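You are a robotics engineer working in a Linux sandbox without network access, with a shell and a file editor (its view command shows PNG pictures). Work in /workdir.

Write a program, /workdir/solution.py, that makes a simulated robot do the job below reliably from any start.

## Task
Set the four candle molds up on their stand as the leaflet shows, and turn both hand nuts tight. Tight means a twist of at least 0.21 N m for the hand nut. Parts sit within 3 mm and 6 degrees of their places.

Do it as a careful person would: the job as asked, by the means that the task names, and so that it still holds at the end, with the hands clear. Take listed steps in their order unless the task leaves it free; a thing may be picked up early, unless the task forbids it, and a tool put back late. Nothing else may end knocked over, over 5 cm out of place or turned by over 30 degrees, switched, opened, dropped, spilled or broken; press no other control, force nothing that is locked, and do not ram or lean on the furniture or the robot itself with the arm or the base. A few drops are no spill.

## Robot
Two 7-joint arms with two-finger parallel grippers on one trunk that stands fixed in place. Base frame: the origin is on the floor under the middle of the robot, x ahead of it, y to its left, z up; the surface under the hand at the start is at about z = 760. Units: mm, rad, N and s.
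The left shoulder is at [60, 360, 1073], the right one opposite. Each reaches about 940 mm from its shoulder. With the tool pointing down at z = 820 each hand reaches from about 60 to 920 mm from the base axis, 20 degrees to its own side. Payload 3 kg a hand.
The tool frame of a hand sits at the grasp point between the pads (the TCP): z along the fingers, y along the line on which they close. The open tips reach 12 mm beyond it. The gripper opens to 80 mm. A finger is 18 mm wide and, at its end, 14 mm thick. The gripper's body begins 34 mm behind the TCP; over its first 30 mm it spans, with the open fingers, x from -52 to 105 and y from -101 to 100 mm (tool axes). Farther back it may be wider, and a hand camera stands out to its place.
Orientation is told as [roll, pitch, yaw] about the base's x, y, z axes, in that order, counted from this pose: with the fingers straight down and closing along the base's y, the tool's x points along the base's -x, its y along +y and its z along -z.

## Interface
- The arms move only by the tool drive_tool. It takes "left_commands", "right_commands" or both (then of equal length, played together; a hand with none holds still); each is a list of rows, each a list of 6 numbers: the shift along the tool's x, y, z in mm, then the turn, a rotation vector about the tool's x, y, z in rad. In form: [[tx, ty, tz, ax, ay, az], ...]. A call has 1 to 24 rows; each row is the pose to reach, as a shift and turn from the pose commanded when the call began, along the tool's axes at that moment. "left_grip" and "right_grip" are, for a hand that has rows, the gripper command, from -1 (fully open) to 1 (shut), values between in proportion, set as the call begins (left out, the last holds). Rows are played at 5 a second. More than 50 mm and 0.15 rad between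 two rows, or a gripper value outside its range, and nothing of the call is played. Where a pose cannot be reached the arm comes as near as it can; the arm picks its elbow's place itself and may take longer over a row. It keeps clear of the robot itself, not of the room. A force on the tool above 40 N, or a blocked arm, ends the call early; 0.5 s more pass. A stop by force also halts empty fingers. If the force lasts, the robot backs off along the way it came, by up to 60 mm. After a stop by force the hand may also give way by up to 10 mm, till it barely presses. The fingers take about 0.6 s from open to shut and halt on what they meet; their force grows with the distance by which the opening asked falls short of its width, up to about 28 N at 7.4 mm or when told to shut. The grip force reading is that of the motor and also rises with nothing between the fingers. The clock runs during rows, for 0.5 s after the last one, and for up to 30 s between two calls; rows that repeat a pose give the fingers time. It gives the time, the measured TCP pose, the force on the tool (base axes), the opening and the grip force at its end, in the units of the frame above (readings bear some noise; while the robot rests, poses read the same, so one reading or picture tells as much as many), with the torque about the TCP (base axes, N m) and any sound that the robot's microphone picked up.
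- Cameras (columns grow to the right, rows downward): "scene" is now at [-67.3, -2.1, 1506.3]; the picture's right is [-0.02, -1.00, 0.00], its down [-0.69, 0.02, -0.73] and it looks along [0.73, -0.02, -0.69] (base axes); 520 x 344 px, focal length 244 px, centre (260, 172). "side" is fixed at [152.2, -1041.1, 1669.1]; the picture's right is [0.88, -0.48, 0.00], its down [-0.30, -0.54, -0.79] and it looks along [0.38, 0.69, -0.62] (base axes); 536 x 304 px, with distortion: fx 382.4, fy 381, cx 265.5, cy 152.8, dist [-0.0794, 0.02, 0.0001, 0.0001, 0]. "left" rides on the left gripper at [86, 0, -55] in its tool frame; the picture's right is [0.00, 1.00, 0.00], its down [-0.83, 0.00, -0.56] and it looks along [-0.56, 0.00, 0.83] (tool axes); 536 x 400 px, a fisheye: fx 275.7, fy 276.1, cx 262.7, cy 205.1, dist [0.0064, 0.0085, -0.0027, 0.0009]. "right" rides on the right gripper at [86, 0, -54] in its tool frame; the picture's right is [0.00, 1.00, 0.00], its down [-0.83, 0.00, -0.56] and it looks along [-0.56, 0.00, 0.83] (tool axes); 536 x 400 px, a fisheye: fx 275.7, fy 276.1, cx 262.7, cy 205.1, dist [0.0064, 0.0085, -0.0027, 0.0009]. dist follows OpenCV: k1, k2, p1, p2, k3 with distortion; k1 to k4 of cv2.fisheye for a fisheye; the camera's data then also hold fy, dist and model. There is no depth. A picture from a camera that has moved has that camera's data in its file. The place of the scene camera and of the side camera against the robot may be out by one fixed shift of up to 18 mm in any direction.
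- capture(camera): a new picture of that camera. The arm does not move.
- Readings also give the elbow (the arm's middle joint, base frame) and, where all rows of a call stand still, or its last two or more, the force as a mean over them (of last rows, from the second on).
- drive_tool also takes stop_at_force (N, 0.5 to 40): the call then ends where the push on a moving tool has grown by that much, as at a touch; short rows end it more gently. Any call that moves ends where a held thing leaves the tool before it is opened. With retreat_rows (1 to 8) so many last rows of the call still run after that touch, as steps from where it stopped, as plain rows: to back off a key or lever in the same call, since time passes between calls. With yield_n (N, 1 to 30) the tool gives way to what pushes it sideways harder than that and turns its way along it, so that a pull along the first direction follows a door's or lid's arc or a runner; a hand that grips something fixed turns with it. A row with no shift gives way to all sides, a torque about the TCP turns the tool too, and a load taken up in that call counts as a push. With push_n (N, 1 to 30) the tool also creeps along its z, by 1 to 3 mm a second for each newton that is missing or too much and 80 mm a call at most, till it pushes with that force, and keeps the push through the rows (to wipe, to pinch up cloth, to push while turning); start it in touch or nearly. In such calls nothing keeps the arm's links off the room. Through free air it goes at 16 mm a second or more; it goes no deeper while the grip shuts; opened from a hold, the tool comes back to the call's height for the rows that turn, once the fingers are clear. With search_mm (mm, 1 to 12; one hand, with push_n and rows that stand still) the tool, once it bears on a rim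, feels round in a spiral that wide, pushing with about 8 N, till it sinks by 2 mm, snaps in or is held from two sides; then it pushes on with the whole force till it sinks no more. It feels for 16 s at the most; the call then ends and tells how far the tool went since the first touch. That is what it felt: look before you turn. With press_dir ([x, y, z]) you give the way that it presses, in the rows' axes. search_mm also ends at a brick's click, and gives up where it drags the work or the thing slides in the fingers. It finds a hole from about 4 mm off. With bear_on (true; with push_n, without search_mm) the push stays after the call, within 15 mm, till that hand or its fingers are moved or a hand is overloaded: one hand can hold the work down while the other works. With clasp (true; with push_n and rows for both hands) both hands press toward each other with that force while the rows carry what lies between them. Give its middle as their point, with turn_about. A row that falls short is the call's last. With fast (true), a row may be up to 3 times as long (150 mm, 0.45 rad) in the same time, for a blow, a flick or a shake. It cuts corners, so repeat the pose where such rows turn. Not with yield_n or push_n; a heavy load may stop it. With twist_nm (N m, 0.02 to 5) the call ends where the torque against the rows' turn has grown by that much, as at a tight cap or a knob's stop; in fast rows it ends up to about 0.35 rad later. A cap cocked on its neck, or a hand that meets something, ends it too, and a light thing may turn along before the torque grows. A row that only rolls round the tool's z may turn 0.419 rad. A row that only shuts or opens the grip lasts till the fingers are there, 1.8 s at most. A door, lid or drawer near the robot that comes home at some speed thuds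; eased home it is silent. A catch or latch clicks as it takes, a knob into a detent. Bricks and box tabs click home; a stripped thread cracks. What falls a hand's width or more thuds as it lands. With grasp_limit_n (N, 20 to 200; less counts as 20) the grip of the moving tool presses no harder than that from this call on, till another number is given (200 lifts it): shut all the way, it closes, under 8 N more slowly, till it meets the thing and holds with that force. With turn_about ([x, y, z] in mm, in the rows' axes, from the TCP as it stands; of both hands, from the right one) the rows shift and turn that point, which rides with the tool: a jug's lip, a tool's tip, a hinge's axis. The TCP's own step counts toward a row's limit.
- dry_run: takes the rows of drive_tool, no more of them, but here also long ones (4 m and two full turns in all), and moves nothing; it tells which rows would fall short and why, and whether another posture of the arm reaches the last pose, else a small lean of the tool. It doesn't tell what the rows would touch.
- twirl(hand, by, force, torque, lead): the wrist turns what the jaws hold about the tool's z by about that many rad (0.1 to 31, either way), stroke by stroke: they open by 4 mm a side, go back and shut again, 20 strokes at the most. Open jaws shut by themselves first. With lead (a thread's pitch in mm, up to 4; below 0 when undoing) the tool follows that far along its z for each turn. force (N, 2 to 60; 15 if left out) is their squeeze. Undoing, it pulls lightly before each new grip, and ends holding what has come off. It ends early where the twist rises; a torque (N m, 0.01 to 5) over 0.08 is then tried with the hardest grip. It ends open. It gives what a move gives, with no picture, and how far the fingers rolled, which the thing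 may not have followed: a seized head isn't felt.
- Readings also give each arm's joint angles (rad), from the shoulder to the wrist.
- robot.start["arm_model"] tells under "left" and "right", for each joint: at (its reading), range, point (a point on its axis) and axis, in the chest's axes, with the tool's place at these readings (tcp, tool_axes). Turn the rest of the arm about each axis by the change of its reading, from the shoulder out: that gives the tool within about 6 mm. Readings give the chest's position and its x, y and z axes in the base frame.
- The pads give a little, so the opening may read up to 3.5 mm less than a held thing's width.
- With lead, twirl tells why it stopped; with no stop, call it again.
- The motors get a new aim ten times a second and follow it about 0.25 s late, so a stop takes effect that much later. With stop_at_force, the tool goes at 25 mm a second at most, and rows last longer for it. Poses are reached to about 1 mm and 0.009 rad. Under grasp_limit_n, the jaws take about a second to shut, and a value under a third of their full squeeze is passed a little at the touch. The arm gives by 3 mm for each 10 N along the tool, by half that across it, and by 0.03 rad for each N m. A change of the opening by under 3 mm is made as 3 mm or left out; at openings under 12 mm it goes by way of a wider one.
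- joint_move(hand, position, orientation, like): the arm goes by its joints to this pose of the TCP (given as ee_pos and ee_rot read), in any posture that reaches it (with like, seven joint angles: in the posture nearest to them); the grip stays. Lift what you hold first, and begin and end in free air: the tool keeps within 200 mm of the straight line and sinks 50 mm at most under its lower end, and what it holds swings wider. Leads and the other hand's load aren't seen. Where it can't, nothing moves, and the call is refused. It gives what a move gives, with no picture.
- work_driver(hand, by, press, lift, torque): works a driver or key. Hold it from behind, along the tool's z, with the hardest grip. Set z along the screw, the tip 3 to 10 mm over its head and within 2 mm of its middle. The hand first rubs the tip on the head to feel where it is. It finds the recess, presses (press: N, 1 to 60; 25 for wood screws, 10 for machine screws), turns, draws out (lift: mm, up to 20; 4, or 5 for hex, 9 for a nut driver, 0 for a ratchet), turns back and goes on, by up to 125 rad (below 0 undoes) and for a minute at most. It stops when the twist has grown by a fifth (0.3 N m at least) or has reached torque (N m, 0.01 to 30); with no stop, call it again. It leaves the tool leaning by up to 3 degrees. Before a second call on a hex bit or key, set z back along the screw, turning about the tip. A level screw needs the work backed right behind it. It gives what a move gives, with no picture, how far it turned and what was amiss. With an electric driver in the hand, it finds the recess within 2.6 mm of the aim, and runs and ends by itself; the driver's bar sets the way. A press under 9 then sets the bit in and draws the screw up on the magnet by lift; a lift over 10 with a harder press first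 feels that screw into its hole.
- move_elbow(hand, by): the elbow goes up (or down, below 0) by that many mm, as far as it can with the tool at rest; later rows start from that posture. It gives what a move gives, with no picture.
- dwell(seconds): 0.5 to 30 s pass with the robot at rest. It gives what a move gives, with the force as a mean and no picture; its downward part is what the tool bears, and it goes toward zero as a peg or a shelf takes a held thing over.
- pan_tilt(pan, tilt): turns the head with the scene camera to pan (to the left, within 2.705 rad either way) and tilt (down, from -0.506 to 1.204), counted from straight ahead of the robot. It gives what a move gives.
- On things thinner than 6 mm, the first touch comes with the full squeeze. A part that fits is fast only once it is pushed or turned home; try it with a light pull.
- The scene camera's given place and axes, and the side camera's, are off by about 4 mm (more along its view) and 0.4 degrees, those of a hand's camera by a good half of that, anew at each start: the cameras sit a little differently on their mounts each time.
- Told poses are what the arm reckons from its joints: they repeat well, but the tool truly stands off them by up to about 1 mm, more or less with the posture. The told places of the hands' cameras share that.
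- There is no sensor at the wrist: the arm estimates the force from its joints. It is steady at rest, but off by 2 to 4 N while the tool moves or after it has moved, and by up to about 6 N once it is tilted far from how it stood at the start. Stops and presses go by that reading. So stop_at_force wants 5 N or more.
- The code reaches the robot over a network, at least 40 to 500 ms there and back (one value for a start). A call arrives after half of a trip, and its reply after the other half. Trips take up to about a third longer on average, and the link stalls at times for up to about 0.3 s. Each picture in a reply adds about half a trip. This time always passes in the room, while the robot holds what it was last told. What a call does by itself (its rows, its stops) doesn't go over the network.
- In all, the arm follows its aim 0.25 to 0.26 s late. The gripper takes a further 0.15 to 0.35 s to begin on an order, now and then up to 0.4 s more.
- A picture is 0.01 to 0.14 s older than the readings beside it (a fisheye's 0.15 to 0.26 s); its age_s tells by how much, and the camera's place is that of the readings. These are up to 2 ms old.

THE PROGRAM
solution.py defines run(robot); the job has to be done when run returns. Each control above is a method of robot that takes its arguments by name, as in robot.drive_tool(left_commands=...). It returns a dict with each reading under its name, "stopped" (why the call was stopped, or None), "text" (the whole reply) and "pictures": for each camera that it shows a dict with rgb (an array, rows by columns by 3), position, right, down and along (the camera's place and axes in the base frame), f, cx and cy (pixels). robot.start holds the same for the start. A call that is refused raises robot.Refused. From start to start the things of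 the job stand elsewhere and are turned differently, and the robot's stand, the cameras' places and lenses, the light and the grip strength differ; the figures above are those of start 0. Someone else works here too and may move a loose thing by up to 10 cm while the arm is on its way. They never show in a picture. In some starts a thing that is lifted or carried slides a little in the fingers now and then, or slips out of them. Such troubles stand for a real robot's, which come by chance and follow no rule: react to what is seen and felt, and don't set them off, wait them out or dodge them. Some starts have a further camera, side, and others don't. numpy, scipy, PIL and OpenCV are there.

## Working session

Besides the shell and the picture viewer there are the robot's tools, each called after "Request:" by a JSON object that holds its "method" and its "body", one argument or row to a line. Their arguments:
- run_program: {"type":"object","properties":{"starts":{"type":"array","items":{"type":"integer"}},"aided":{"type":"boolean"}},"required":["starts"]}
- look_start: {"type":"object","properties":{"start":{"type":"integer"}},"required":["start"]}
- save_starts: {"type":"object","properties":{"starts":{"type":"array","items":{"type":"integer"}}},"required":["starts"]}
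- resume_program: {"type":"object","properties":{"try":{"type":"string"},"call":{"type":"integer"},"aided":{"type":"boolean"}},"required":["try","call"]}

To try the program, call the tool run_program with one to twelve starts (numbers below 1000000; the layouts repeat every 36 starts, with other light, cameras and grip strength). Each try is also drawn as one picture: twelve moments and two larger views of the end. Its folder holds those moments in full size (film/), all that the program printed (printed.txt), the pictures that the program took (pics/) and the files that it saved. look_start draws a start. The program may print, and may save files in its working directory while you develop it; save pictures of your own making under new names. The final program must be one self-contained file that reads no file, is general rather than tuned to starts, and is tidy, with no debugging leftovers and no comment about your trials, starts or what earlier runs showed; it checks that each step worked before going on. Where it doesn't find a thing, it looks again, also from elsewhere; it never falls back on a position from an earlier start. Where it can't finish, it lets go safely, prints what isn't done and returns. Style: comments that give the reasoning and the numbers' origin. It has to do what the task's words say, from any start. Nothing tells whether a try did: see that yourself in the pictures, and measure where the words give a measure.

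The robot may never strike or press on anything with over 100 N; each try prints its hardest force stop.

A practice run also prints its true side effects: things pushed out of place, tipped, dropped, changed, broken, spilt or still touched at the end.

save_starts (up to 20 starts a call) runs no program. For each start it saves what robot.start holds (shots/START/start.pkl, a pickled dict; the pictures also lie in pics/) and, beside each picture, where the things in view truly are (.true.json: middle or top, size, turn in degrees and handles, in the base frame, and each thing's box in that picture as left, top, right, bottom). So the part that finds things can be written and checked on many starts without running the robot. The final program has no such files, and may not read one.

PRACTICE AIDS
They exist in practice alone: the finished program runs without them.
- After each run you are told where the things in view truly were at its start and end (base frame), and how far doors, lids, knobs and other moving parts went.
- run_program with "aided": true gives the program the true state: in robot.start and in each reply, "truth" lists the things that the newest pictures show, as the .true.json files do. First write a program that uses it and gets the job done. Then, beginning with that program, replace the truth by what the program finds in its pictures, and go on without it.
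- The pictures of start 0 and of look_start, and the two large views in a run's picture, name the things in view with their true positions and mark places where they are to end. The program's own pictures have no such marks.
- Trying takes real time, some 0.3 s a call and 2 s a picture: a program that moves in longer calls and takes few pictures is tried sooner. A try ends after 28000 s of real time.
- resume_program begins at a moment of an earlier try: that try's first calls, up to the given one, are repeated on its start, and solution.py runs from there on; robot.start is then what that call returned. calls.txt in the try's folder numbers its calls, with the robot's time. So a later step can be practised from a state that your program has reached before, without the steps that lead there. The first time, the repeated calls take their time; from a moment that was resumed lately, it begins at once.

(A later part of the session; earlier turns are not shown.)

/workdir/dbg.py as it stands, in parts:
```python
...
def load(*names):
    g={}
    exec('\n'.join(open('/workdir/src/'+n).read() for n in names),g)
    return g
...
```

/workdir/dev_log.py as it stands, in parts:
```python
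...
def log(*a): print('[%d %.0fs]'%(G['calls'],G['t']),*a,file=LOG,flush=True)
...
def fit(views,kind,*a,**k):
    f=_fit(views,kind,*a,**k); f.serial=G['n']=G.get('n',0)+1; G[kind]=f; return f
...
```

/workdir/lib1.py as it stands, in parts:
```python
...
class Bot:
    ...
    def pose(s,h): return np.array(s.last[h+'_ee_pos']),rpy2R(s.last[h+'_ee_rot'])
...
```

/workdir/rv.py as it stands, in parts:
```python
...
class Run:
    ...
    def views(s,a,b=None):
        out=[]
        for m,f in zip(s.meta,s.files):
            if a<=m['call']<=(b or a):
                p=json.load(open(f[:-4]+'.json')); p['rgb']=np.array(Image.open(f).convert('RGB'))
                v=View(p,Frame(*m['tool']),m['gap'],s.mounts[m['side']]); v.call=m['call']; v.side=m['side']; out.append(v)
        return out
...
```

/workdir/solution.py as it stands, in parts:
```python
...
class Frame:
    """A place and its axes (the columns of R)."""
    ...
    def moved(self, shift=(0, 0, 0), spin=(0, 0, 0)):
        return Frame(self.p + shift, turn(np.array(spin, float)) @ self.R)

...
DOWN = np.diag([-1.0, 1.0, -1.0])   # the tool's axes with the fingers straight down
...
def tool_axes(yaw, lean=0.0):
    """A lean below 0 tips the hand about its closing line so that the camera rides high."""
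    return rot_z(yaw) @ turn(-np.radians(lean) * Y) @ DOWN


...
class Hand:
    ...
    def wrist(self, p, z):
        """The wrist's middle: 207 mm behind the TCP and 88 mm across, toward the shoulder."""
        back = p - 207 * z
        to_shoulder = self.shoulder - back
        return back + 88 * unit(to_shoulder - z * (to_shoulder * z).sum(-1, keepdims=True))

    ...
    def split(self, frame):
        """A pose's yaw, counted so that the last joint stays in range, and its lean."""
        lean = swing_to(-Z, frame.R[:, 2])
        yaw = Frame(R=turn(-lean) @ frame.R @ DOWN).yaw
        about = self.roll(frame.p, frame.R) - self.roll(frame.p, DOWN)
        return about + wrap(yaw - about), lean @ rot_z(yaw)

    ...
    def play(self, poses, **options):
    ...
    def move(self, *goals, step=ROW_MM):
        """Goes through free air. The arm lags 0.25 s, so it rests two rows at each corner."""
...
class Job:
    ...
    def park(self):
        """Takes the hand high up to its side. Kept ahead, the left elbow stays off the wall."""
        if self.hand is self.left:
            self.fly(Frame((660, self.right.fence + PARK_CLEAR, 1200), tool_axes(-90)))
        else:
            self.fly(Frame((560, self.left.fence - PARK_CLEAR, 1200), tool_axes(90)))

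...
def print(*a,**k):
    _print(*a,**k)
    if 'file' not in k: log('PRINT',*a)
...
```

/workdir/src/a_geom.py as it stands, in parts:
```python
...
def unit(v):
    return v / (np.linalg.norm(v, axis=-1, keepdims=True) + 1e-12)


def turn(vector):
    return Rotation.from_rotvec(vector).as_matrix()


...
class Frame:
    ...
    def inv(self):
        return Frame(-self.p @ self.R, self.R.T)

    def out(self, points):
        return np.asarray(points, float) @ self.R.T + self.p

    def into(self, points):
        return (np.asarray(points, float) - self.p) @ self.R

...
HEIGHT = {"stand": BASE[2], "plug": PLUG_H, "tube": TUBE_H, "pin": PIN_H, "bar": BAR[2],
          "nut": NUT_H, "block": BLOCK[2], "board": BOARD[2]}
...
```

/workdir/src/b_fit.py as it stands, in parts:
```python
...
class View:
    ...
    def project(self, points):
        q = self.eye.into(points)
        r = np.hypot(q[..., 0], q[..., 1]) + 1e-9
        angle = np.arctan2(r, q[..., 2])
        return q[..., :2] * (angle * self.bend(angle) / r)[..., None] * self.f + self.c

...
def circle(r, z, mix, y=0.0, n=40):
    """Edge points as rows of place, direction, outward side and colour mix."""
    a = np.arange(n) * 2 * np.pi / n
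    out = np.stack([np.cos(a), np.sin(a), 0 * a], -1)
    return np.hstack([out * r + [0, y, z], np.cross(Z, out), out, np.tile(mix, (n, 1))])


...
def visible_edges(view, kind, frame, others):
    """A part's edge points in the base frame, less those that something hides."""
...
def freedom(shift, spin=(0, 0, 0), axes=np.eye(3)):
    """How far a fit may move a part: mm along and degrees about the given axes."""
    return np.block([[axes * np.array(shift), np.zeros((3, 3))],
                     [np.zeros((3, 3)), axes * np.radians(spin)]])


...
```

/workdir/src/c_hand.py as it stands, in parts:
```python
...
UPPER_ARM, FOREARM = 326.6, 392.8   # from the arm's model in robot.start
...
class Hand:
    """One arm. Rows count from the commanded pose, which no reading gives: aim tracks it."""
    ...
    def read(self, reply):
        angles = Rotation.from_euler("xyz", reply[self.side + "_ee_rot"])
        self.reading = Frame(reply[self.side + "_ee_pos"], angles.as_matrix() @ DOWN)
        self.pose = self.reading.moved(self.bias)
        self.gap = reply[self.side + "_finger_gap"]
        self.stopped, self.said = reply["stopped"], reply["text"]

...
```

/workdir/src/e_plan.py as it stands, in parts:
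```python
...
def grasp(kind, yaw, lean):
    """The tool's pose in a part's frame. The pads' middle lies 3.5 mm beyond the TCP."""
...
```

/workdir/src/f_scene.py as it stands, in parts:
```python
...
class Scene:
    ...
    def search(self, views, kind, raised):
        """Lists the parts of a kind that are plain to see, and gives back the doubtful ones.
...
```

```bash
cd /workdir && cat dbg.py; cat > t29.py <<'E'
from rv import *
r=Run(sys.argv[1]); t=open(r.d+'/log.txt').read()
kind=sys.argv[2]; lean=float(sys.argv[3]); ims=[]
for c in map(int,sys.argv[4:]):
    v=r.views(c)[0]; f=v.tool@grasp(kind,0,lean).inv()
    px=v.project(f.out(Z*HEIGHT[kind]/2)); x,y=int(px[0]),int(px[1]); R=75 if kind=='plug' else 110
    im=Image.fromarray(v.rgb.astype(np.uint8)).crop((x-R,y-R,x+R,y+R)).resize((450,450),Image.BICUBIC)
    a=np.array(im); e=visible_edges(v,kind,f,[]); p=(v.project(e[:,:3])+0.5-[x-R,y-R])*450/(2*R)
    b=a.copy()
    for q in p: cv2.circle(b,(int(q[0]),int(q[1])),1,(0,255,0),-1)
    ims.append(np.vstack([a,b]))
Image.fromarray(np.hstack(ims)).save('v/a.png')
E
python3 t29.py 019_start90 plug -37.5 95 97 143 145
```

```text
import pickle, numpy as np, cv2
from PIL import Image
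def load(*names):
    g={}
    exec('\n'.join(open('/workdir/src/'+n).read() for n in names),g)
    return g
def draw(g,view,items,others=(),sc=4,pad=25,size=None):
    im=cv2.resize(np.clip(view.rgb,0,255).astype(np.uint8),None,fx=sc,fy=sc,interpolation=cv2.INTER_CUBIC)
    allp=[]
    for kind,fr in items:
        e=g['visible_edges'](view,kind,fr,others)
        if not len(e): continue
        off,sure,_=g['match_edges'](view,e,2)
        px=view.project(e[:,:3]); allp.append(px)
        for p,o,s in zip(px,off,sure):
            c=(0,255,0) if abs(o)<1.2 and s>.15 else (255,0,255)
            cv2.circle(im,tuple(int(round(v)) for v in (p+.5)*sc-.5),1,c,-1)
    if allp and pad is not None:
        a=np.vstack(allp); lo=np.maximum(a.min(0)-pad,0); hi=a.max(0)+pad
        im=im[int(lo[1]*sc):int(hi[1]*sc),int(lo[0]*sc):int(hi[0]*sc)]
    return np.ascontiguousarray(im[::-1,::-1])
def sheet(ims,name,cols=4,cell=(390,390),labels=None):
    rows=(len(ims)+cols-1)//cols
    W=np.zeros((rows*cell[1],cols*cell[0],3),np.uint8)
    for k,im in enumerate(ims):
        s=min(cell[0]/im.shape[1],cell[1]/im.shape[0]); im=cv2.resize(im,(int(im.shape[1]*s),int(im.shape[0]*s)),interpolation=cv2.INTER_AREA if s<1 else cv2.INTER_CUBIC)
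        y,x=k//cols*cell[1],k%cols*cell[0]; W[y:y+im.shape[0],x:x+im.shape[1]]=im
        if labels: cv2.putText(W,str(labels[k]),(x+3,y+14),0,0.45,(255,255,0),1)
    Image.fromarray(W).save(name)
```

View /workdir/v/a.png

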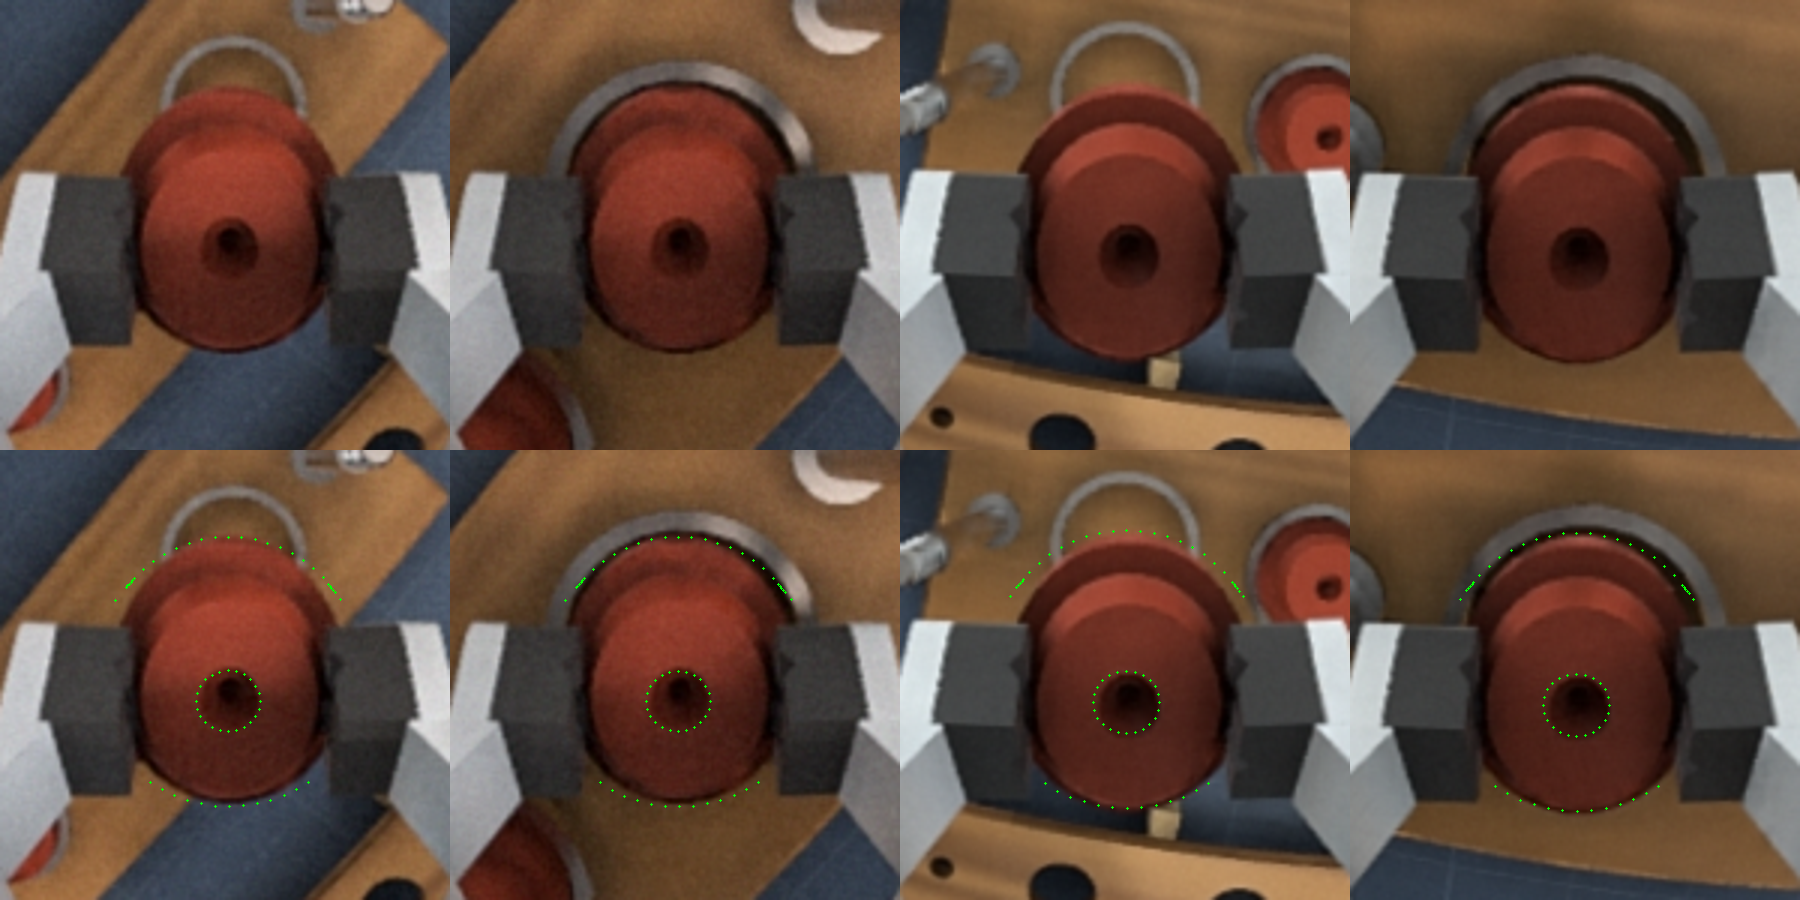

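```bash
cd /workdir && python3 t29.py 019_start90 tube -37.5 326 330 333 345
```

```text
(no output)
```

View /workdir/v/a.png

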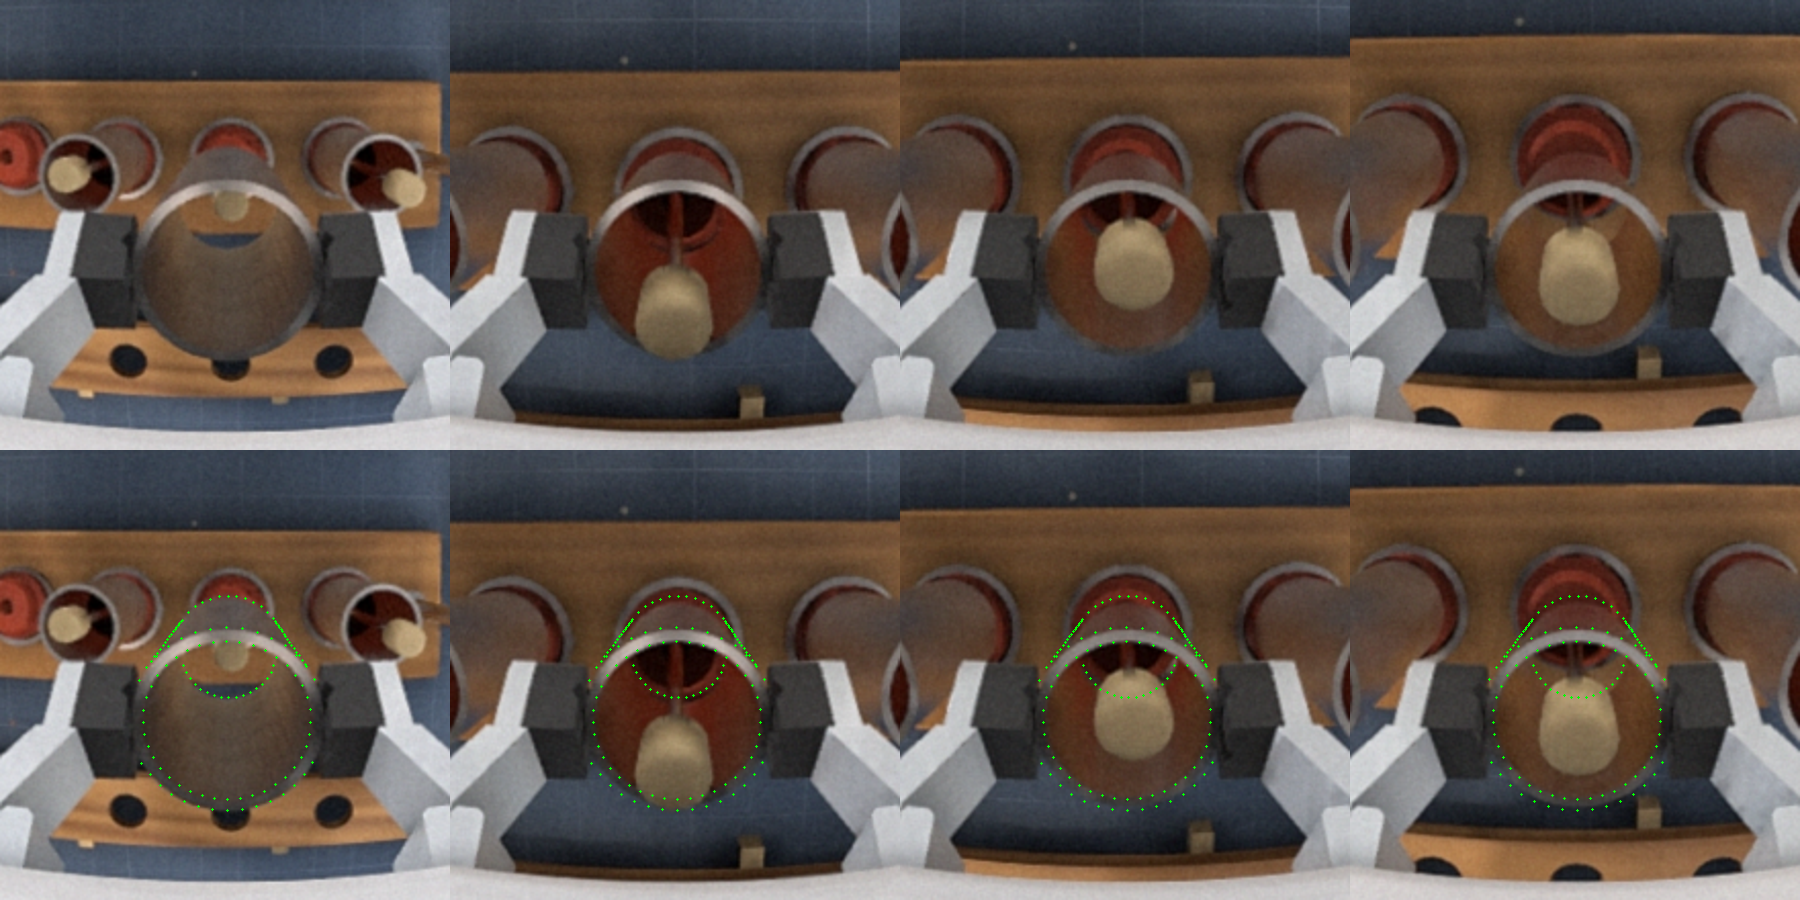

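```bash
cd /workdir && python3 - <<'E'
import glob
s=''.join(open(f).read() for f in sorted(glob.glob('/workdir/src/*.py')))
s+='''
def run(robot):
    np.set_printoptions(precision=2,suppress=True,linewidth=200)
    print([ (j['at'],j['range']) for j in robot.start['arm_model']['right']['joints']] if 'joints' in robot.start['arm_model']['right'] else robot.start['arm_model']['right'])
    j=Job(robot); h=j.left
    def show(h,tag): print(tag,'roll %.0f'%h.roll(h.pose.p,h.pose.R),h.pose.p,'wrist',h.wrist(h.pose.p,h.pose.R[:,2]).round(),[l for l in h.said.split('\\n') if l.startswith((h.side+'_joint',h.side+'_elbow'))])
    p=np.array([744,195,1000.])
    for roll in (0,50,100,140,0,-50,-90,-130,-150,0):
        yaw=-roll-h.roll(p,DOWN) if 0 else roll-h.roll(p,DOWN)
        try: h.move(Frame(p,tool_axes(yaw,-15)))
        except Trouble as t: print(t)
        show(h,'L %d'%roll)
    j.park(); show(h,'park')
    h=j.hand=j.right
    h.move(Frame((700,-300,1100),tool_axes(0)))
    h.play([h.aim.moved((40*i,0,0)) for i in range(1,9)]); show(h,'far'); print(h.said)
    h.play([h.aim.moved((-40,0,0))]*3); show(h,'back 40')
    h.aim=h.pose
    h.move(Frame((700,-300,1100),tool_axes(0))); show(h,'back')
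    h.move(Frame((640,-300,1150),tool_axes(180,-67.5))); show(h,'flat')
    print(robot.dry_run(right_commands=[np.r_[(h.aim.inv()@h.aim.moved(-d*Z)).p,0,0,0].tolist() for d in (50,100,150,200)])['text'])
    h.play([h.aim.moved(-8*i*Z) for i in range(1,25)],stop_at_force=8); show(h,'down'); print(h.said)
    h.aim=h.pose
    h.move(Frame((640,-300,1150),tool_axes(180,-67.5))); show(h,'flat')
    h.play([h.aim.moved(-20*i*Z) for i in range(1,11)]); show(h,'down fast'); print(h.said)
    h.play([h.aim.moved(40*Z)]*3); show(h,'up 40')
'''
open('solution.py','w').write(s)
E
```

```text
(no output)
```

Request:
{"method": "run_program", "body": {
  "starts": [17],
  "aided": true
}}

```text
start 17: the program ran to its end; ended at 61 s after 22 calls; force stops 0; side effects: none; picture: runs/020_start17/film.png
truly, at the start (base frame, mm): mold plug middle [774.0, 164.0, 784.0], turned -64.0 degrees; wick pin middle [860.0, -273.0, 837.0], turned -90.0 degrees; mold tube middle [865.0, 155.0, 812.0], turned -90.0 degrees; mold plug middle [704.0, 223.0, 784.0], turned 98.0 degrees; wick pin middle [858.0, -328.0, 837.0], turned -90.0 degrees; mold tube middle [869.0, 217.0, 812.0], turned 48.0 degrees; mold plug middle [847.0, 316.0, 780.0], turned 137.0 degrees; wick pin middle [812.0, -273.0, 837.0], turned -90.0 degrees; mold tube middle [775.0, 297.0, 812.0], turned 54.0 degrees; mold plug middle [661.0, 160.0, 784.0], turned -61.0 degrees; wick pin middle [811.0, -328.0, 837.0], turned -90.0 degrees; mold tube middle [694.0, 290.0, 812.0], turned 66.0 degrees; clamp bar middle [670.0, -60.0, 789.0], turned -90.0 degrees; hand nut middle [610.0, -110.0, 780.0], turned -103.0 degrees; hand nut middle [685.0, -435.0, 774.0], turned 60.0 degrees;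 teal t-shirt middle [691.0, 589.0, 791.0], its own corners (two of the hem, then the upper outer ends) [[659.0, 578.0, 769.0], [685.0, 571.0, 761.0], [749.0, 503.0, 761.0], [664.0, 689.0, 762.0]], the middle of its top edge [735.0, 606.0, 762.0], 21% lying open
truly, at the end (base frame, mm): mold plug middle [774.0, 164.0, 784.0], turned -64.0 degrees; wick pin middle [860.0, -273.0, 837.0], turned -90.0 degrees; mold tube middle [865.0, 155.0, 812.0], turned -90.0 degrees; mold plug middle [704.0, 223.0, 784.0], turned 98.0 degrees; wick pin middle [858.0, -328.0, 837.0], turned -90.0 degrees; mold tube middle [869.0, 217.0, 812.0], turned 48.0 degrees; mold plug middle [847.0, 316.0, 780.0], turned 137.0 degrees; wick pin middle [812.0, -273.0, 837.0], turned -90.0 degrees; mold tube middle [775.0, 297.0, 812.0], turned 54.0 degrees; mold plug middle [661.0, 160.0, 784.0], turned -61.0 degrees; wick pin middle [811.0, -328.0, 837.0], turned -90.0 degrees; mold tube middle [694.0, 290.0, 812.0], turned 66.0 degrees; clamp bar middle [670.0, -60.0, 789.0], turned -90.0 degrees; hand nut middle [610.0, -110.0, 780.0], turned -103.0 degrees; hand nut middle [685.0, -435.0, 774.0], turned 60.0 degrees; blue project board middle [740.0, -60.0, 780.0], turned -90.0 degrees
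317. 1152.] ['right_joint angles: [0.314, -0.145, -0.276, 2.18, -2.538, 0.086, -0.625]', 'right_elbow: [98.1, -370.8, 1397.0]']
every row is in reach
down roll -43 [ 639.  -300.4  958.9] wrist [ 418. -339.  966.] ['right_joint angles: [1.785, -0.841, -1.737, 2.424, -2.756, 0.771, -1.079]', 'right_elbow: [191.1, -582.0, 1272.9]']
time: 55.0
left_ee_pos: [659.6, 350.1, 1200.0]
left_ee_rot: [0.0, -0.002, -1.571]
left_contact_force: [1.2, 0.3, 0.0]
left_torque: [-0.06, 0.2, 0.02]
left_finger_gap: 80.1
left_gripper_force: 0.0
left_joint angles: [-0.141, 0.124, 0.169, 1.583, -0.019, 1.436, -1.543]
left_elbow: [180.0, 363.1, 1376.9]
right_ee_pos: [639.0, -300.4, 958.9]
right_ee_rot: [0.003, 1.173, -3.133]
right_contact_force: [-1.0, 1.1, -0.8]
right_torque: [-0.26, -0.31, -0.27]
right_finger_gap: 80.1
right_gripper_force: 0.0
right_joint angles: [1.785, -0.841, -1.737, 2.424, -2.756, 0.771, -1.079]
right_elbow: [191.1, -582.0, 1272.9]
right joints allow a turn about the tool's z of: [3.84, -3.142]
chest position: [-0.1, -0.0, 1073.1]
chest axes: [[1.0, 0.0, 0.0001], [0.0, 1.0, 0.0], [-0.0001, 0.0, 1.0]]
head pan, tilt: [-0.019, 0.752]
flat roll -25 [ 640.1 -299.2 1150.5] wrist [ 416. -317. 1151.] ['right_joint angles: [1.403, -0.667, -1.236, 2.342, -2.183, 0.527, -1.421]', 'right_elbow: [108.1, -544.8, 1337.9]']
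down fast roll -43 [ 640.1 -300.   949.8] wrist [ 420. -344.  959.] ['right_joint angles: [1.813, -0.841, -1.766, 2.424, -2.78, 0.798, -1.049]', 'right_elbow: [197.9, -580.1, 1272.0]']
time: 59.6
left_ee_pos: [659.7, 350.1, 1200.0]
left_ee_rot: [0.0, -0.002, -1.571]
left_contact_force: [0.7, -0.5, -1.9]
left_torque: [-0.04, 0.02, 0.02]
left_finger_gap: 80.1
left_gripper_force: 0.1
left_joint angles: [-0.141, 0.124, 0.169, 1.583, -0.019, 1.436, -1.543]
left_elbow: [180.0, 363.1, 1376.9]
right_ee_pos: [640.1, -300.0, 949.8]
right_ee_rot: [0.005, 1.18, -3.142]
right_contact_force: [0.2, 1.3, -2.1]
right_torque: [-0.3, -0.55, -0.23]
right_finger_gap: 80.1
right_gripper_force: 0.0
right_joint angles: [1.813, -0.841, -1.766, 2.424, -2.78, 0.798, -1.049]
right_elbow: [197.9, -580.1, 1272.0]
right joints allow a turn about the tool's z of: [3.84, -3.142]
chest position: [0.0, -0.0, 1073.1]
chest axes: [[1.0, 0.0, 0.0], [0.0, 1.0, 0.0], [0.0, 0.0, 1.0]]
head pan, tilt: [-0.019, 0.752]
up 40 roll -42 [ 640.  -299.3  990.4] wrist [ 418. -333.  995.] ['right_joint angles: [1.731, -0.789, -1.655, 2.423, -2.674, 0.737, -1.096]', 'right_elbow: [177.8, -573.0, 1291.1]']
```

```bash
cd /workdir && grep -v "^left_\|^right_\|^chest\|^head" runs/020_start17/printed.txt | cut -c1-900 | head -30
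```

```text
{'at': [0.38764, 0.03037, 0.06964, 1.90607, -0.00209, 1.20532, 0.45815], 'range': [[-2.86234, 2.86234], [-1.72788, 1.72788], [-2.86234, 2.86234], [0.10472, 3.03687], [-2.86234, 2.86234], [-0.57596, 3.12414], [-3.64774, 2.07694]], 'point': [[60.0, -360.0, 0.0], [60.0, -360.0, 0.0], [68.9, -356.4, 315.9], [142.8, -320.0, 313.4], [491.0, -148.5, 253.1], [491.0, -148.5, 253.1], [569.9, -109.6, 146.1]], 'axis': [[0.0, 0.0, 1.0], [-0.3781, 0.9258, 0.0], [0.028, 0.0114, 0.9995], [-0.4415, 0.8973, 0.0021], [0.8376, 0.413, -0.3575], [-0.4422, 0.8969, 0.0001], [-0.0002, 0.0, -1.0]], 'slides': [False, False, False, False, False, False, False], 'tcp': [569.9, -109.6, 46.1], 'tool_axes': [[-1.0, 0.0001, 0.0002], [0.0001, 1.0, 0.0], [-0.0002, 0.0, -1.0]]}
L 0 roll 4 [744.  195.1 999.8] wrist [ 687.  169. 1216.] ['left_joint angles: [0.183, 0.698, 0.154, 1.204, -0.269, 1.447, -0.651]', 'left_elbow: [319.1, 299.0, 1263.0]']
L 50 roll 50 [743.6 195.2 999.6] wrist [ 714.  207. 1222.] ['left_joint angles: [0.188, 0.773, 0.07, 1.059, -0.026, 1.573, 0.099]', 'left_elbow: [334.1, 302.0, 1242.1]']
L 100 roll 95 [743.7 195.4 999.9] wrist [ 699.  252. 1213.] ['left_joint angles: [0.188, 0.661, -0.01, 1.265, 0.215, 1.379, 0.845]', 'left_elbow: [315.1, 312.1, 1272.0]']
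L 140 roll 131 [743.6 195.2 999.6] wrist [ 665.  266. 1198.] ['left_joint angles: [0.251, 0.543, -0.096, 1.496, 0.347, 1.124, 1.438]', 'left_elbow: [288.0, 310.0, 1301.0]']
L 0 roll 4 [744.3 195.2 999.9] wrist [ 688.  169. 1216.] ['left_joint angles: [0.183, 0.705, 0.155, 1.192, -0.271, 1.457, -0.653]', 'left_elbow: [320.0, 298.9, 1261.1]']
L -50 roll -41 [ 744.2  195.5 1000.3] wrist [ 641.  169. 1199.] ['left_joint angles: [0.089, 0.555, 0.264, 1.492, -0.44, 1.143, -1.391]', 'left_elbow: [291.1, 318.1, 1300.2]']
L -90 roll -81 [ 743.8  195.5 1000.1] wrist [ 615.  193. 1184.] ['left_joint angles: [-0.056, 0.478, 0.384, 1.674, -0.473, 0.887, -2.042]', 'left_elbow: [275.0, 341.0, 1318.1]']
L -130 roll -129 [ 743.8  195.4 1000.3] wrist [ 609.  224. 1178.] ['left_joint angles: [-0.258, 0.482, 0.565, 1.749, -0.401, 0.749, -2.801]', 'left_elbow: [271.9, 370.2, 1321.0]']
L -150 roll -154 [ 744.   195.1 1000.1] wrist [ 613.  239. 1178.] ['left_joint angles: [-0.372, 0.518, 0.681, 1.747, -0.354, 0.747, -3.203]', 'left_elbow: [276.0, 389.0, 1316.0]']
L 0 roll 4 [743.9 195.4 999.5] wrist [ 687.  169. 1215.] ['left_joint angles: [0.19, 0.7, 0.143, 1.203, -0.264, 1.449, -0.654]', 'left_elbow: [319.0, 298.0, 1262.1]']
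park roll -44 [ 659.7  350.6 1200.4] wrist [ 572.  352. 1407.] ['left_joint angles: [-0.143, 0.124, 0.169, 1.581, -0.019, 1.436, -1.543]', 'left_elbow: [179.9, 363.1, 1377.1]']
far roll -49 [ 826.1 -299.9 1099.8] wrist [ 738. -307. 1307.] ['right_joint angles: [0.101, 0.986, -0.079, 0.466, 0.066, 1.691, 0.065]', 'right_elbow: [368.0, -335.0, 1179.0]']
time: 34.9
right hand out of reach, approached as far as the arm can: row 4 (row 4: the arm is stretched; short by 34.0 mm and 0.0 rad)
right joints allow a turn about the tool's z of: [2.094, -3.665]
back 40 roll -50 [ 785.9 -300.1 1099.8] wrist [ 697. -308. 1306.] ['right_joint angles: [0.208, 0.611, -0.194, 1.126, 0.113, 1.41, 0.033]', 'right_elbow: [305.0, -324.2, 1285.2]']
back roll -50 [ 699.9 -299.5 1100.1] wrist [ 614. -308. 1308.] ['right_joint angles: [0.267, 0.283, -0.199, 1.623, 0.061, 1.248, 0.051]', 'right_elbow: [223.9, -332.1, 1353.9]']
flat roll -27 [ 640.  -299.6 1151.2] wrist [ 416. -317. 1152.] ['right_joint angles: [0.314, -0.145, -0.276, 2.18, -2.538, 0.086, -0.625]', 'right_elbow: [98.1, -370.8, 1397.0]']
every row is in reach
down roll -43 [ 639.  -300.4  958.9] wrist [ 418. -339.  966.] ['right_joint angles: [1.785, -0.841, -1.737, 2.424, -2.756, 0.771, -1.079]', 'right_elbow: [191.1, -582.0, 1272.9]']
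time: 55.0
right joints allow a turn about the tool's z of: [3.84, -3.142]
flat roll -25 [ 640.1 -299.2 1150.5] wrist [ 416. -317. 1151.] ['right_joint angles: [1.403, -0.667, -1.236, 2.342, -2.183, 0.527, -1.421]', 'right_elbow: [108.1, -544.8, 1337.9]']
down fast roll -43 [ 640.1 -300.   949.8] wrist [ 420. -344.  959.] ['right_joint angles: [1.813, -0.841, -1.766, 2.424, -2.78, 0.798, -1.049]', 'right_elbow: [197.9, -580.1, 1272.0]']
time: 59.6
right joints allow a turn about the tool's z of: [3.84, -3.142]
up 40 roll -42 [ 640.  -299.3  990.4] wrist [ 418. -333.  995.] ['right_joint angles: [1.731, -0.789, -1.655, 2.423, -2.674, 0.737, -1.096]', 'right_elbow: [177.8, -573.0, 1291.1]']
```

```bash
cd /workdir && for s in 91 92 80; do echo == $s; grep -v "   feel\|   load\|   stand\|   follow\|   placed\|stuck?\|twirl" runs/019_start$s/log.txt | grep -B3 -A3 "PRINT L\|PRINT T" | cut -c1-330; done
```

```text
== 91
[38 105s] MOVE plug right [657.8 124.8 784. ] -> -32.0 cost 0.5 yaw 130->60 lean -0
[56 146s] MOVE plug right [725.6 110.7 784.1] -> 32.0 cost 3.7 yaw -170->120 lean -15
[74 182s] MOVE plug right [741.3 201.5 784.3] -> -96.0 cost 20.3 yaw -160->130 lean -53
[91 215s] PRINT Looking again: no plug was found that a hand can take to the stand
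[126 317s]  inspect plug [635.2 215.9 777.3] 32 False 0.86/328
[136 345s]  inspect nut [ 657.2 -540.9  774.8] 90 False 0.87/289
[136 345s] SURVEY board [ 740.2 -161.4  759.2] block [ 834.7 -403.8  772.3] pin(811,-429,837|2) pin(811,-374,837|2) pin(857,-429,837|3) pin(861,-374,837|2) tube(795,54,812|0) tube(795,129,811|0) tube(851,198,812|0) tube(865,54,811|0) bar(670,-160,789|0) nut(737,-359,780|0) plug(636,215,780|32) nut(656,-540,775|89) missing {}
--
[382 817s] MOVE nut right [ 656.9 -540.1  776. ] -> [650.2 -31.7 790.5] cost 79.5 yaw -93->70 lean 30
[397 852s] MOVE nut right [651.9 -30.1 780.5] -> 140.0 cost 0.9 yaw 115->-140 lean -6
[402 860s]   FAIL follow a nut is not where it was seen {'stand': '0.86/177', 'plug': '0.80/15', 'tube': '0.97/115', 'pin': '0.91/80', 'bar': '0.87/174', 'nut': '0.06/80', 'block': '1.00/281', 'board': '0.92/881'}
[402 860s] PRINT Looking again: a nut is not where it was seen
[429 912s] SURVEY board [ 740.2 -161.4  759.2] block [ 834.5 -403.6  772.5] nut(714,30,780|0) missing {}
[429 912s] MOVE nut right [714.9  30.5 780. ] -> 140.0 cost 4.7 yaw -64->-140 lean -6
[449 957s] MOVE turn 140.0 False
== 92
[28 52s] MOVE plug right [676.1 174.9 785.9] -> 32.0 cost 5.7 yaw -150->120 lean -15
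[47 110s] MOVE plug left [739.7 170.7 786.8] -> 96.0 cost 26.5 yaw 160->-150 lean -45
[68 166s] MOVE plug right [ 798.6 -193.5  798. ] -> -96.0 cost 35.7 yaw -82->-40 lean 23
[78 194s] PRINT Looking again: the plug is not in the fingers (opening 0.0)
[105 246s] SURVEY board [ 738.8 -159.3  760.4] block [ 833.6 -401.5  773.8] plug(798,-193,798|40) pin(810,-427,838|2) pin(810,-372,838|2) pin(856,-427,838|3) pin(860,-372,838|2) tube(794,129,813|0) tube(742,54,813|0) tube(808,189,813|0) tube(863,55,814|0) bar(668,-158,790|0) plug(874,148,786|0) nut(595,-420,781|0) nut(670,-511,7
[105 246s] MOVE tube left [808.4 189.  813.2] -> [618.9  90.7 853.9] cost 0.2 yaw -80->-70 lean -0
[119 295s] MOVE tube left [794.2 130.  813.7] -> [693.9 150.7 853.9] cost 0.4 yaw -60->-60 lean -0
[133 335s] MOVE plug right [ 798.6 -193.3  798.1] -> -96.0 cost 35.8 yaw -89->-40 lean 23
[140 361s]   FAIL follow a plug is not where it was seen {'stand': '0.99/384', 'plug': '0.49/87', 'tube': '0.90/129', 'pin': '0.92/196', 'bar': '0.89/994', 'nut': '0.98/306', 'block': '0.95/292', 'board': '0.87/882'}
[140 361s] PRINT Looking again: a plug is not where it was seen
[176 457s]  inspect plug [563.8 -74.5 774.6] 135 False 0.93/331
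[176 457s] SURVEY board [ 738.8 -159.3  760.4] block [ 833.6 -401.5  773.8] pin(810,-426,838|2) pin(810,-371,838|2) pin(856,-427,838|3) pin(860,-371,838|2) tube(742,54,813|0) tube(619,91,813|0) tube(864,55,813|0) tube(693,150,813|0) bar(668,-159,790|0) plug(874,147,786|0) nut(595,-419,782|0) nut(670,-510,781|0) plug(564,-76,783|
[176 457s] MOVE plug right [564.5 -76.6 783.1] -> -32.0 cost 4.7 yaw 179->60 lean 0
[194 493s] MOVE plug left [874.7 147.9 786.8] -> [619.3  13.6 803.4] cost 14.0 yaw 120->-80 lean -38
[212 539s] MOVE plug right [619.4  14.  786.7] -> -96.0 cost 4.3 yaw -40->60 lean -7
[218 555s]   FAIL follow a plug is not where it was seen {'stand': '0.97/263', 'plug': '0.07/120', 'tube': '0.25/131', 'pin': '0.93/197', 'bar': '0.62/998', 'nut': '1.00/222', 'block': '0.95/292', 'board': '0.87/882'}
[218 555s] PRINT Looking again: a plug is not where it was seen
[245 605s] SURVEY board [ 738.8 -159.3  760.4] block [ 833.6 -401.5  773.8] pin(810,-426,838|2) pin(810,-371,838|3) pin(856,-426,838|3) pin(860,-372,838|2) tube(742,54,813|0) tube(863,55,814|0) tube(619,91,812|0) tube(693,150,813|0) bar(669,-158,791|0) plug(635,40,786|0) nut(595,-419,781|0) nut(670,-510,781|0) missing {}
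[245 605s] MOVE plug right [636.   40.3 786.1] -> -96.0 cost 10.2 yaw -100->130 lean -30
[265 663s] MOVE pin right [ 810.9 -371.8  838.6] -> -32.0 cost 0.9 yaw 40->60 lean -0
--
[386 900s]   stop drive_tool stopped in row 5 (right hand): the held thing left the tool; the commanded pose is now the measured one []
[386 900s]   SOUND stopped in row 5 (right hand): the held thing left the tool; the commanded pose is now the measured one
[386 900s]   STUCK from [690.9 151.6 855. ] yaw -170 z [ 38.   7. -92.] roll 95 slack 50 at [690.9 151.  886. ] yaw -170 z [ 38.   7. -92.] roll 95 slack 52 goals ['[690.9 150.8 885.5] yaw -170 z [ 38.   7. -92.] roll 95 slack 52'] ['time: 899.6', 'right_ee_pos: [691.8, 150.5, 885.5]', 'right_ee_rot: [0.002, 0.393, -2.964]', 'ri
[386 900s] PRINT Looking again: the right arm did not get to its goal: stopped in row 5 (right hand): the held thing left the tool; the commanded pose is now the measured one
[414 954s] SURVEY board [ 738.8 -159.3  760.4] block [ 833.7 -401.6  774.6] tube(863,55,814|0) tube(694,150,813|0) bar(668,-158,791|0) nut(595,-419,782|0) nut(670,-510,781|0) missing {}
[414 954s] MOVE tube right [694.2 150.5 813.3] -> -96.0 cost 4.3 yaw 180->-90 lean -22
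[438 1019s] MOVE tube left [863.9  55.3 814.4] -> [664.1 104.4 853.6] cost 11.6 yaw -170->-80 lean -22
== 80
[65 143s] MOVE plug right [718.6 129.8 786.8] -> 96.0 cost 22.7 yaw -140->-140 lean -53
[83 181s] MOVE plug right [ 799.1 -194.4  797.8] -> -32.0 cost 34.3 yaw -81->-30 lean 30
[90 199s]   FAIL follow a plug is not where it was seen {'stand': '0.98/84', 'plug': '0.36/80', 'tube': '0.32/131', 'pin': '0.95/192', 'bar': '0.97/992', 'nut': '1.00/320', 'block': '0.94/282', 'board': '0.91/852'}
[90 199s] PRINT Looking again: a plug is not where it was seen
[117 247s] SURVEY board [ 738.5 -160.   760.6] block [ 833.5 -402.7  773.5] pin(810,-427,838|3) pin(810,-373,838|3) pin(855,-428,838|3) pin(860,-372,838|2) tube(793,129,814|0) tube(689,184,814|0) tube(819,184,813|0) tube(797,49,814|0) bar(668,-160,790|0) plug(887,193,785|0) nut(649,-375,781|0) nut(680,-495,781|0) missing {}
[117 247s] MOVE tube left [793.2 129.8 814.1] -> [618.3 104.9 854.1] cost 0.5 yaw -90->-70 lean -0
[127 283s]   stop drive_tool stopped in row 14 (left hand): the held thing left the tool; the commanded pose is now the measured one []
[127 283s]   SOUND heard: thud
[127 283s]   SOUND stopped in row 14 (left hand): the held thing left the tool; the commanded pose is now the measured one
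[127 283s]   STUCK from [794.4 130.4 886.1] yaw -90 z [   0.    0. -100.] roll -28 slack 32 at [ 618.2  103.6 1000. ] yaw -70 z [   0.   -0. -100.] roll -0 slack 171 goals ['[ 794.4  130.4 1021.2] yaw -90 z [   0.    0. -100.] roll -28 slack 15', '[ 618.3  104.9 1021.2] yaw -70 z [   0.    0. -100.] roll -0 slack 165', '[618.3 1
[127 283s] PRINT Looking again: the left arm did not get to its goal: stopped in row 14 (left hand): the held thing left the tool; the commanded pose is now the measured one
[155 333s] SURVEY board [ 738.5 -160.   760.6] block [ 833.5 -402.7  773.5] pin(810,-427,838|3) pin(810,-373,838|3) pin(855,-428,838|3) pin(860,-372,838|2) tube(797,49,814|0) tube(819,184,814|0) tube(616,101,813|0) tube(689,184,814|0) bar(668,-160,790|0) plug(887,193,785|0) nut(680,-495,781|0) nut(649,-375,781|0) missing {}
[155 333s] MOVE tube left [819.1 184.7 814.3] -> [663.4  29.5 854.1] cost 1.0 yaw -130->-80 lean -7
[169 374s] MOVE plug left [887.1 193.2 785.9] -> [768.1 133.7 803.2] cost 9.7 yaw 170->-100 lean -22
```

```bash
cd /workdir && cat > t30.py <<'E'
from rv import *
class R: start=pickle.load(open('shots/0/start.pkl','rb'))
H={s:Hand(R,s) for s in('left','right')}
def q56(h,p,z):
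    line=h.wrist(p,z)-h.shoulder; span=np.linalg.norm(line); along=line/span; up=unit(Z-along*along[2])
    a=np.arccos(min(1,(span**2+FOREARM**2-UPPER_ARM**2)/(2*span*FOREARM)))+np.radians(12)
    f=np.cos(a)*along-np.sin(a)*up; d=-np.sin(a)*along-np.cos(a)*up; n=np.cross(f,d)
    return np.degrees(np.arctan2(z@n,z@d)),np.degrees(np.arccos(z@f)),z@d
out=[]
for d in sorted(glob.glob('runs/01[5-9]*/state.pkl')):
    for m in pickle.load(open(d,'rb'))['views']:
        p,Rm=m['tool']; a,b,c=q56(H[m['side']],p,Rm[:,2])
        if c<0.3: out.append((round(c,2),d[5:17],m['call'],m['side'],p.round(),round(a),round(b)))
for o in sorted(out,key=lambda o:o[0])[:40]: print(*o)
for zz in (1012,976,905): print(q56(H['right'],np.array([794,-191,zz]),np.array([.93,0,-.36])))
E
python3 t30.py
```

```text
-0.88 016_start48/ 343 right [ 542. -147.  813.] -163 66
-0.88 016_start48/ 345 right [ 543. -147.  777.] -162 68
-0.76 016_start48/ 341 right [ 545. -147.  970.] -157 56
-0.5 019_start98/ 416 right [ 798. -189. 1019.] -158 33
-0.43 019_start92/ 56 left [737. 172. 804.] -172 26
-0.39 019_start92/ 54 left [738. 172. 840.] -171 23
-0.37 016_start48/ 210 left [819. 201. 854.] -163 23
-0.35 016_start48/ 195 right [ 798. -190.  908.] -151 23
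-0.35 019_start80/ 79 right [796. -66. 840.] 143 26
-0.35 019_start92/ 183 right [555. -77. 796.] -137 29
-0.34 016_start48/ 208 left [820. 201. 890.] -161 21
-0.34 019_start80/ 83 right [796. -67. 865.] 141 26
-0.33 016_start48/ 201 right [ 799. -191.  929.] -150 22
-0.32 019_start80/ 73 right [716. 128. 804.] 172 19
-0.3 016_start48/ 107 right [797. -66. 840.] 139 23
-0.3 019_start76/ 104 right [557. -84. 794.] -135 25
-0.3 019_start80/ 71 right [716. 127. 839.] 171 18
-0.3 019_start92/ 181 right [555. -76. 829.] -131 27
-0.28 016_start39/ 229 right [ 800. -128.  905.] -138 22
-0.28 016_start48/ 111 right [797. -67. 865.] 137 23
-0.26 016_start39/ 235 right [ 799. -128.  925.] -135 22
-0.25 016_start48/ 206 left [822. 200. 955.] -154 16
-0.24 019_start98/ 302 right [707.  45. 854.] -172 14
-0.23 019_start76/ 102 right [557. -84. 827.] -127 23
-0.21 019_start92/ 52 left [739. 172. 954.] -164 12
-0.2 019_start107 213 right [ 795. -243.  908.] -148 14
-0.2 019_start98/ 300 right [707.  45. 889.] -173 12
-0.19 016_start71/ 206 right [ 796. -241.  906.] -147 13
-0.19 016_start71/ 212 right [ 798. -243.  926.] -146 13
-0.19 019_start76/ 333 left [665. 104. 891.] 107 40
-0.18 019_start107 220 right [ 797. -242.  934.] -147 13
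-0.18 019_start80/ 69 right [717. 128. 954.] 163 11
-0.16 016_start48/ 191 right [ 798. -192. 1022.] -128 15
-0.15 016_start48/ 105 right [797. -66. 970.] 118 18
-0.15 019_start80/ 77 right [796. -67. 970.] 119 18
-0.14 016_start48/ 99 right [791. 115. 804.] -164 8
-0.12 016_start48/ 97 right [792. 115. 839.] -162 8
-0.11 016_start39/ 225 right [ 798. -128. 1017.] -112 17
-0.11 019_start77/ 212 right [ 798. -126.  907.] -114 15
-0.1 019_start77/ 219 right [ 800. -127.  929.] -112 15
(np.float64(-159.72430435826075), np.float64(35.53849862474377), np.float64(-0.5407770640665415))
(np.float64(-161.9944036317665), np.float64(38.13541574304937), np.float64(-0.5830292801993213))
(np.float64(-165.56148413217159), np.float64(42.048558698439805), np.float64(-0.6446177978639819))
```

```bash
cd /workdir && cat > t31.py <<'E'
import re,glob,numpy as np,collections
for d in sorted(glob.glob('runs/016*')+glob.glob('runs/019*')):
    rows=[]
    for l in open(d+'/log.txt'):
        m=re.search(r'MOVE (\w+) (\w+)',l)
        if m: rows.append([m[1],[]])
        m=re.search(r'\[(\d+) \d+s\]\s+load \[(.*?)\] (\S+) \[.*?\] err \[(.*?)\] tilt (\S+)',l)
        if m: rows[-1][1].append((np.array(m[2].split(),float),m[4],m[5]))
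    print(d[9:],' | '.join(' '.join('%.1f'%e[0][1] for e in L)+' '+L[-1][2] for k,L in rows if k=='pin' and L))
E
python3 t31.py
```

```text
start38 -0.4 -0.8 0.4/0 | 0.8 1.2 0.1/0 | -0.4 -0.8 0.1/1 | 1.6 0.4 0.7/1
start39 0.0 0.0 0.4/0 | 0.0 -0.4 0.6/1 | 1.2 0.8 0.5/1 | 1.2 0.4 0.4/1
start46 0.4 -0.4 0.6/0 | 0.0 -0.4 0.5/1 | -0.4 -0.4 0.4/1 | 0.0 -1.6 1.0/0
start48 -0.4 -0.8 0.2/0 | 0.0 0.0 0.4/1 | 0.8 0.4 0.3/0 | 1.6 1.2 0.3/1
start69 -0.4 -0.4 0.3/0 | 0.0 0.0 0.3/1 | 0.4 0.0 0.4/0 | 0.0 0.0 0.1/0
start71 0.4 0.0 0.2/0 | 0.4 0.4 0.2/0 | 1.2 1.2 0.2/0 | -0.4 0.4 0.3/0
start100 
start107 -0.4 0.4 0.6/0 | -0.8 0.0 0.3/1 | 1.6 2.0 0.3/0 | 1.6 -0.4 0.8/1
start76 0.4 0.0 0.6/0 | 0.4 -0.8 0.5/0 | 0.8 1.6 0.5/0 | 0.8 -0.4 1.3/1
start77 -0.4 0.4 0.6/0 | 0.4 1.2 0.8/1 | 0.4 0.0 0.4/0 | 0.0 0.0 0.1/1
start78 
start80 -0.4 -0.8 0.8/0 | -0.4 -0.8 0.6/1 | 0.4 0.4 0.2/1 | 0.0 0.0 0.2/1
start90 0.8 0.4 0.5/1 | 0.0 0.4 0.2/1 | 0.8 0.4 0.1/1 | 1.6 0.8 0.5/0
start91 0.4 0.0 0.3/0 | 0.8 0.8 0.3/1 | 1.2 0.8 0.3/0 | -0.4 0.0 0.2/1
start92 0.4 0.0 0.7/1 | 1.6 0.0 1.1/1 | 0.4 0.0 0.4/0 | 0.8 0.0 1.0/1
start93 
start97 
start98 -0.4 -0.4 0.1/0 | 1.2 0.8 0.4/1 | 0.0 -0.4 0.2/0 | 0.4 0.4 0.4/1
```

```bash
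cd /workdir && cat > t32.py <<'E'
from rv import *
r=Run('019_start90')
for c in (326,359):
    v=r.views(c)[0]; held=grasp('tube',0,-37.5).inv(); start=v.tool@held
    slid=freedom((1.5,0.3,1.5),(0.1,2.0,0.1),v.tool.R)
    for a in (-12,-8,-4,0,4,8,12):
        Rr=turn(np.radians(a)*Y); s=v.tool@Frame(3.5*Z-Rr@(3.5*Z),Rr)@held
        f=fit([v],'tube',s,slid,pivot=held.into(3.5*Z)[2]); l=v.tool.inv()@f.frame
        print(c,a,'%.2f %d %.1f'%(f.score,f.count,f.merit),l.p,'lean %.1f'%np.degrees(np.arctan2(-l.R[0,2],-l.R[2,2])),f.frame.out(40*Z),'tilt %.1f'%f.frame.tilt)
E
python3 t32.py; python3 t29.py 019_start90 tube -37.5 326 359
```

```text
326 -12 0.61 102 11.0 [-57.8   0.   56.4] lean -47.2 [ 792.1 -191.3  978.1] tilt 9.7
326 -8 0.58 96 8.0 [-56.4   0.   57.7] lean -45.8 [ 793.  -191.3  978.1] tilt 8.3
326 -4 0.67 131 22.5 [-55.1   0.   59. ] lean -44.4 [ 793.9 -191.3  978. ] tilt 6.9
326 0 0.80 130 39.0 [-47.2  -0.1  64.9] lean -37.4 [ 798.9 -191.1  978.4] tilt 0.1
326 4 0.51 129 1.5 [-44.8   0.1  67. ] lean -35.2 [ 800.4 -191.3  978.1] tilt 2.3
326 8 0.54 127 4.5 [-41.2   0.   69.4] lean -32.2 [ 802.7 -191.2  978.3] tilt 5.3
326 12 0.52 118 2.0 [-33.9   0.   72. ] lean -27.2 [ 806.6 -191.2  980.1] tilt 10.3
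359 -12 0.49 107 -1.5 [-58.4   0.1  54.5] lean -48.3 [ 786.6 -193.1  979.1] tilt 17.7
359 -8 0.62 130 16.0 [-54.9   0.1  57.6] lean -44.8 [ 788.9 -193.1  978.9] tilt 14.2
359 -4 0.63 130 17.0 [-54.9   0.1  57.6] lean -44.8 [ 788.9 -193.1  978.8] tilt 14.2
359 0 0.62 130 16.0 [-49.7  -0.   64.6] lean -38.6 [ 792.7 -193.   976.3] tilt 8.0
359 4 0.60 131 13.5 [-49.1  -0.1  64. ] lean -38.5 [ 792.8 -193.   977.1] tilt 7.9
359 8 0.45 122 -6.0 [-37.7   0.1  71.4] lean -29.3 [ 800.  -193.2  976.9] tilt 1.3
359 12 0.46 113 -4.5 [-33.3   0.1  75.4] lean -25.2 [ 802.9 -193.2  975.5] tilt 5.4
```

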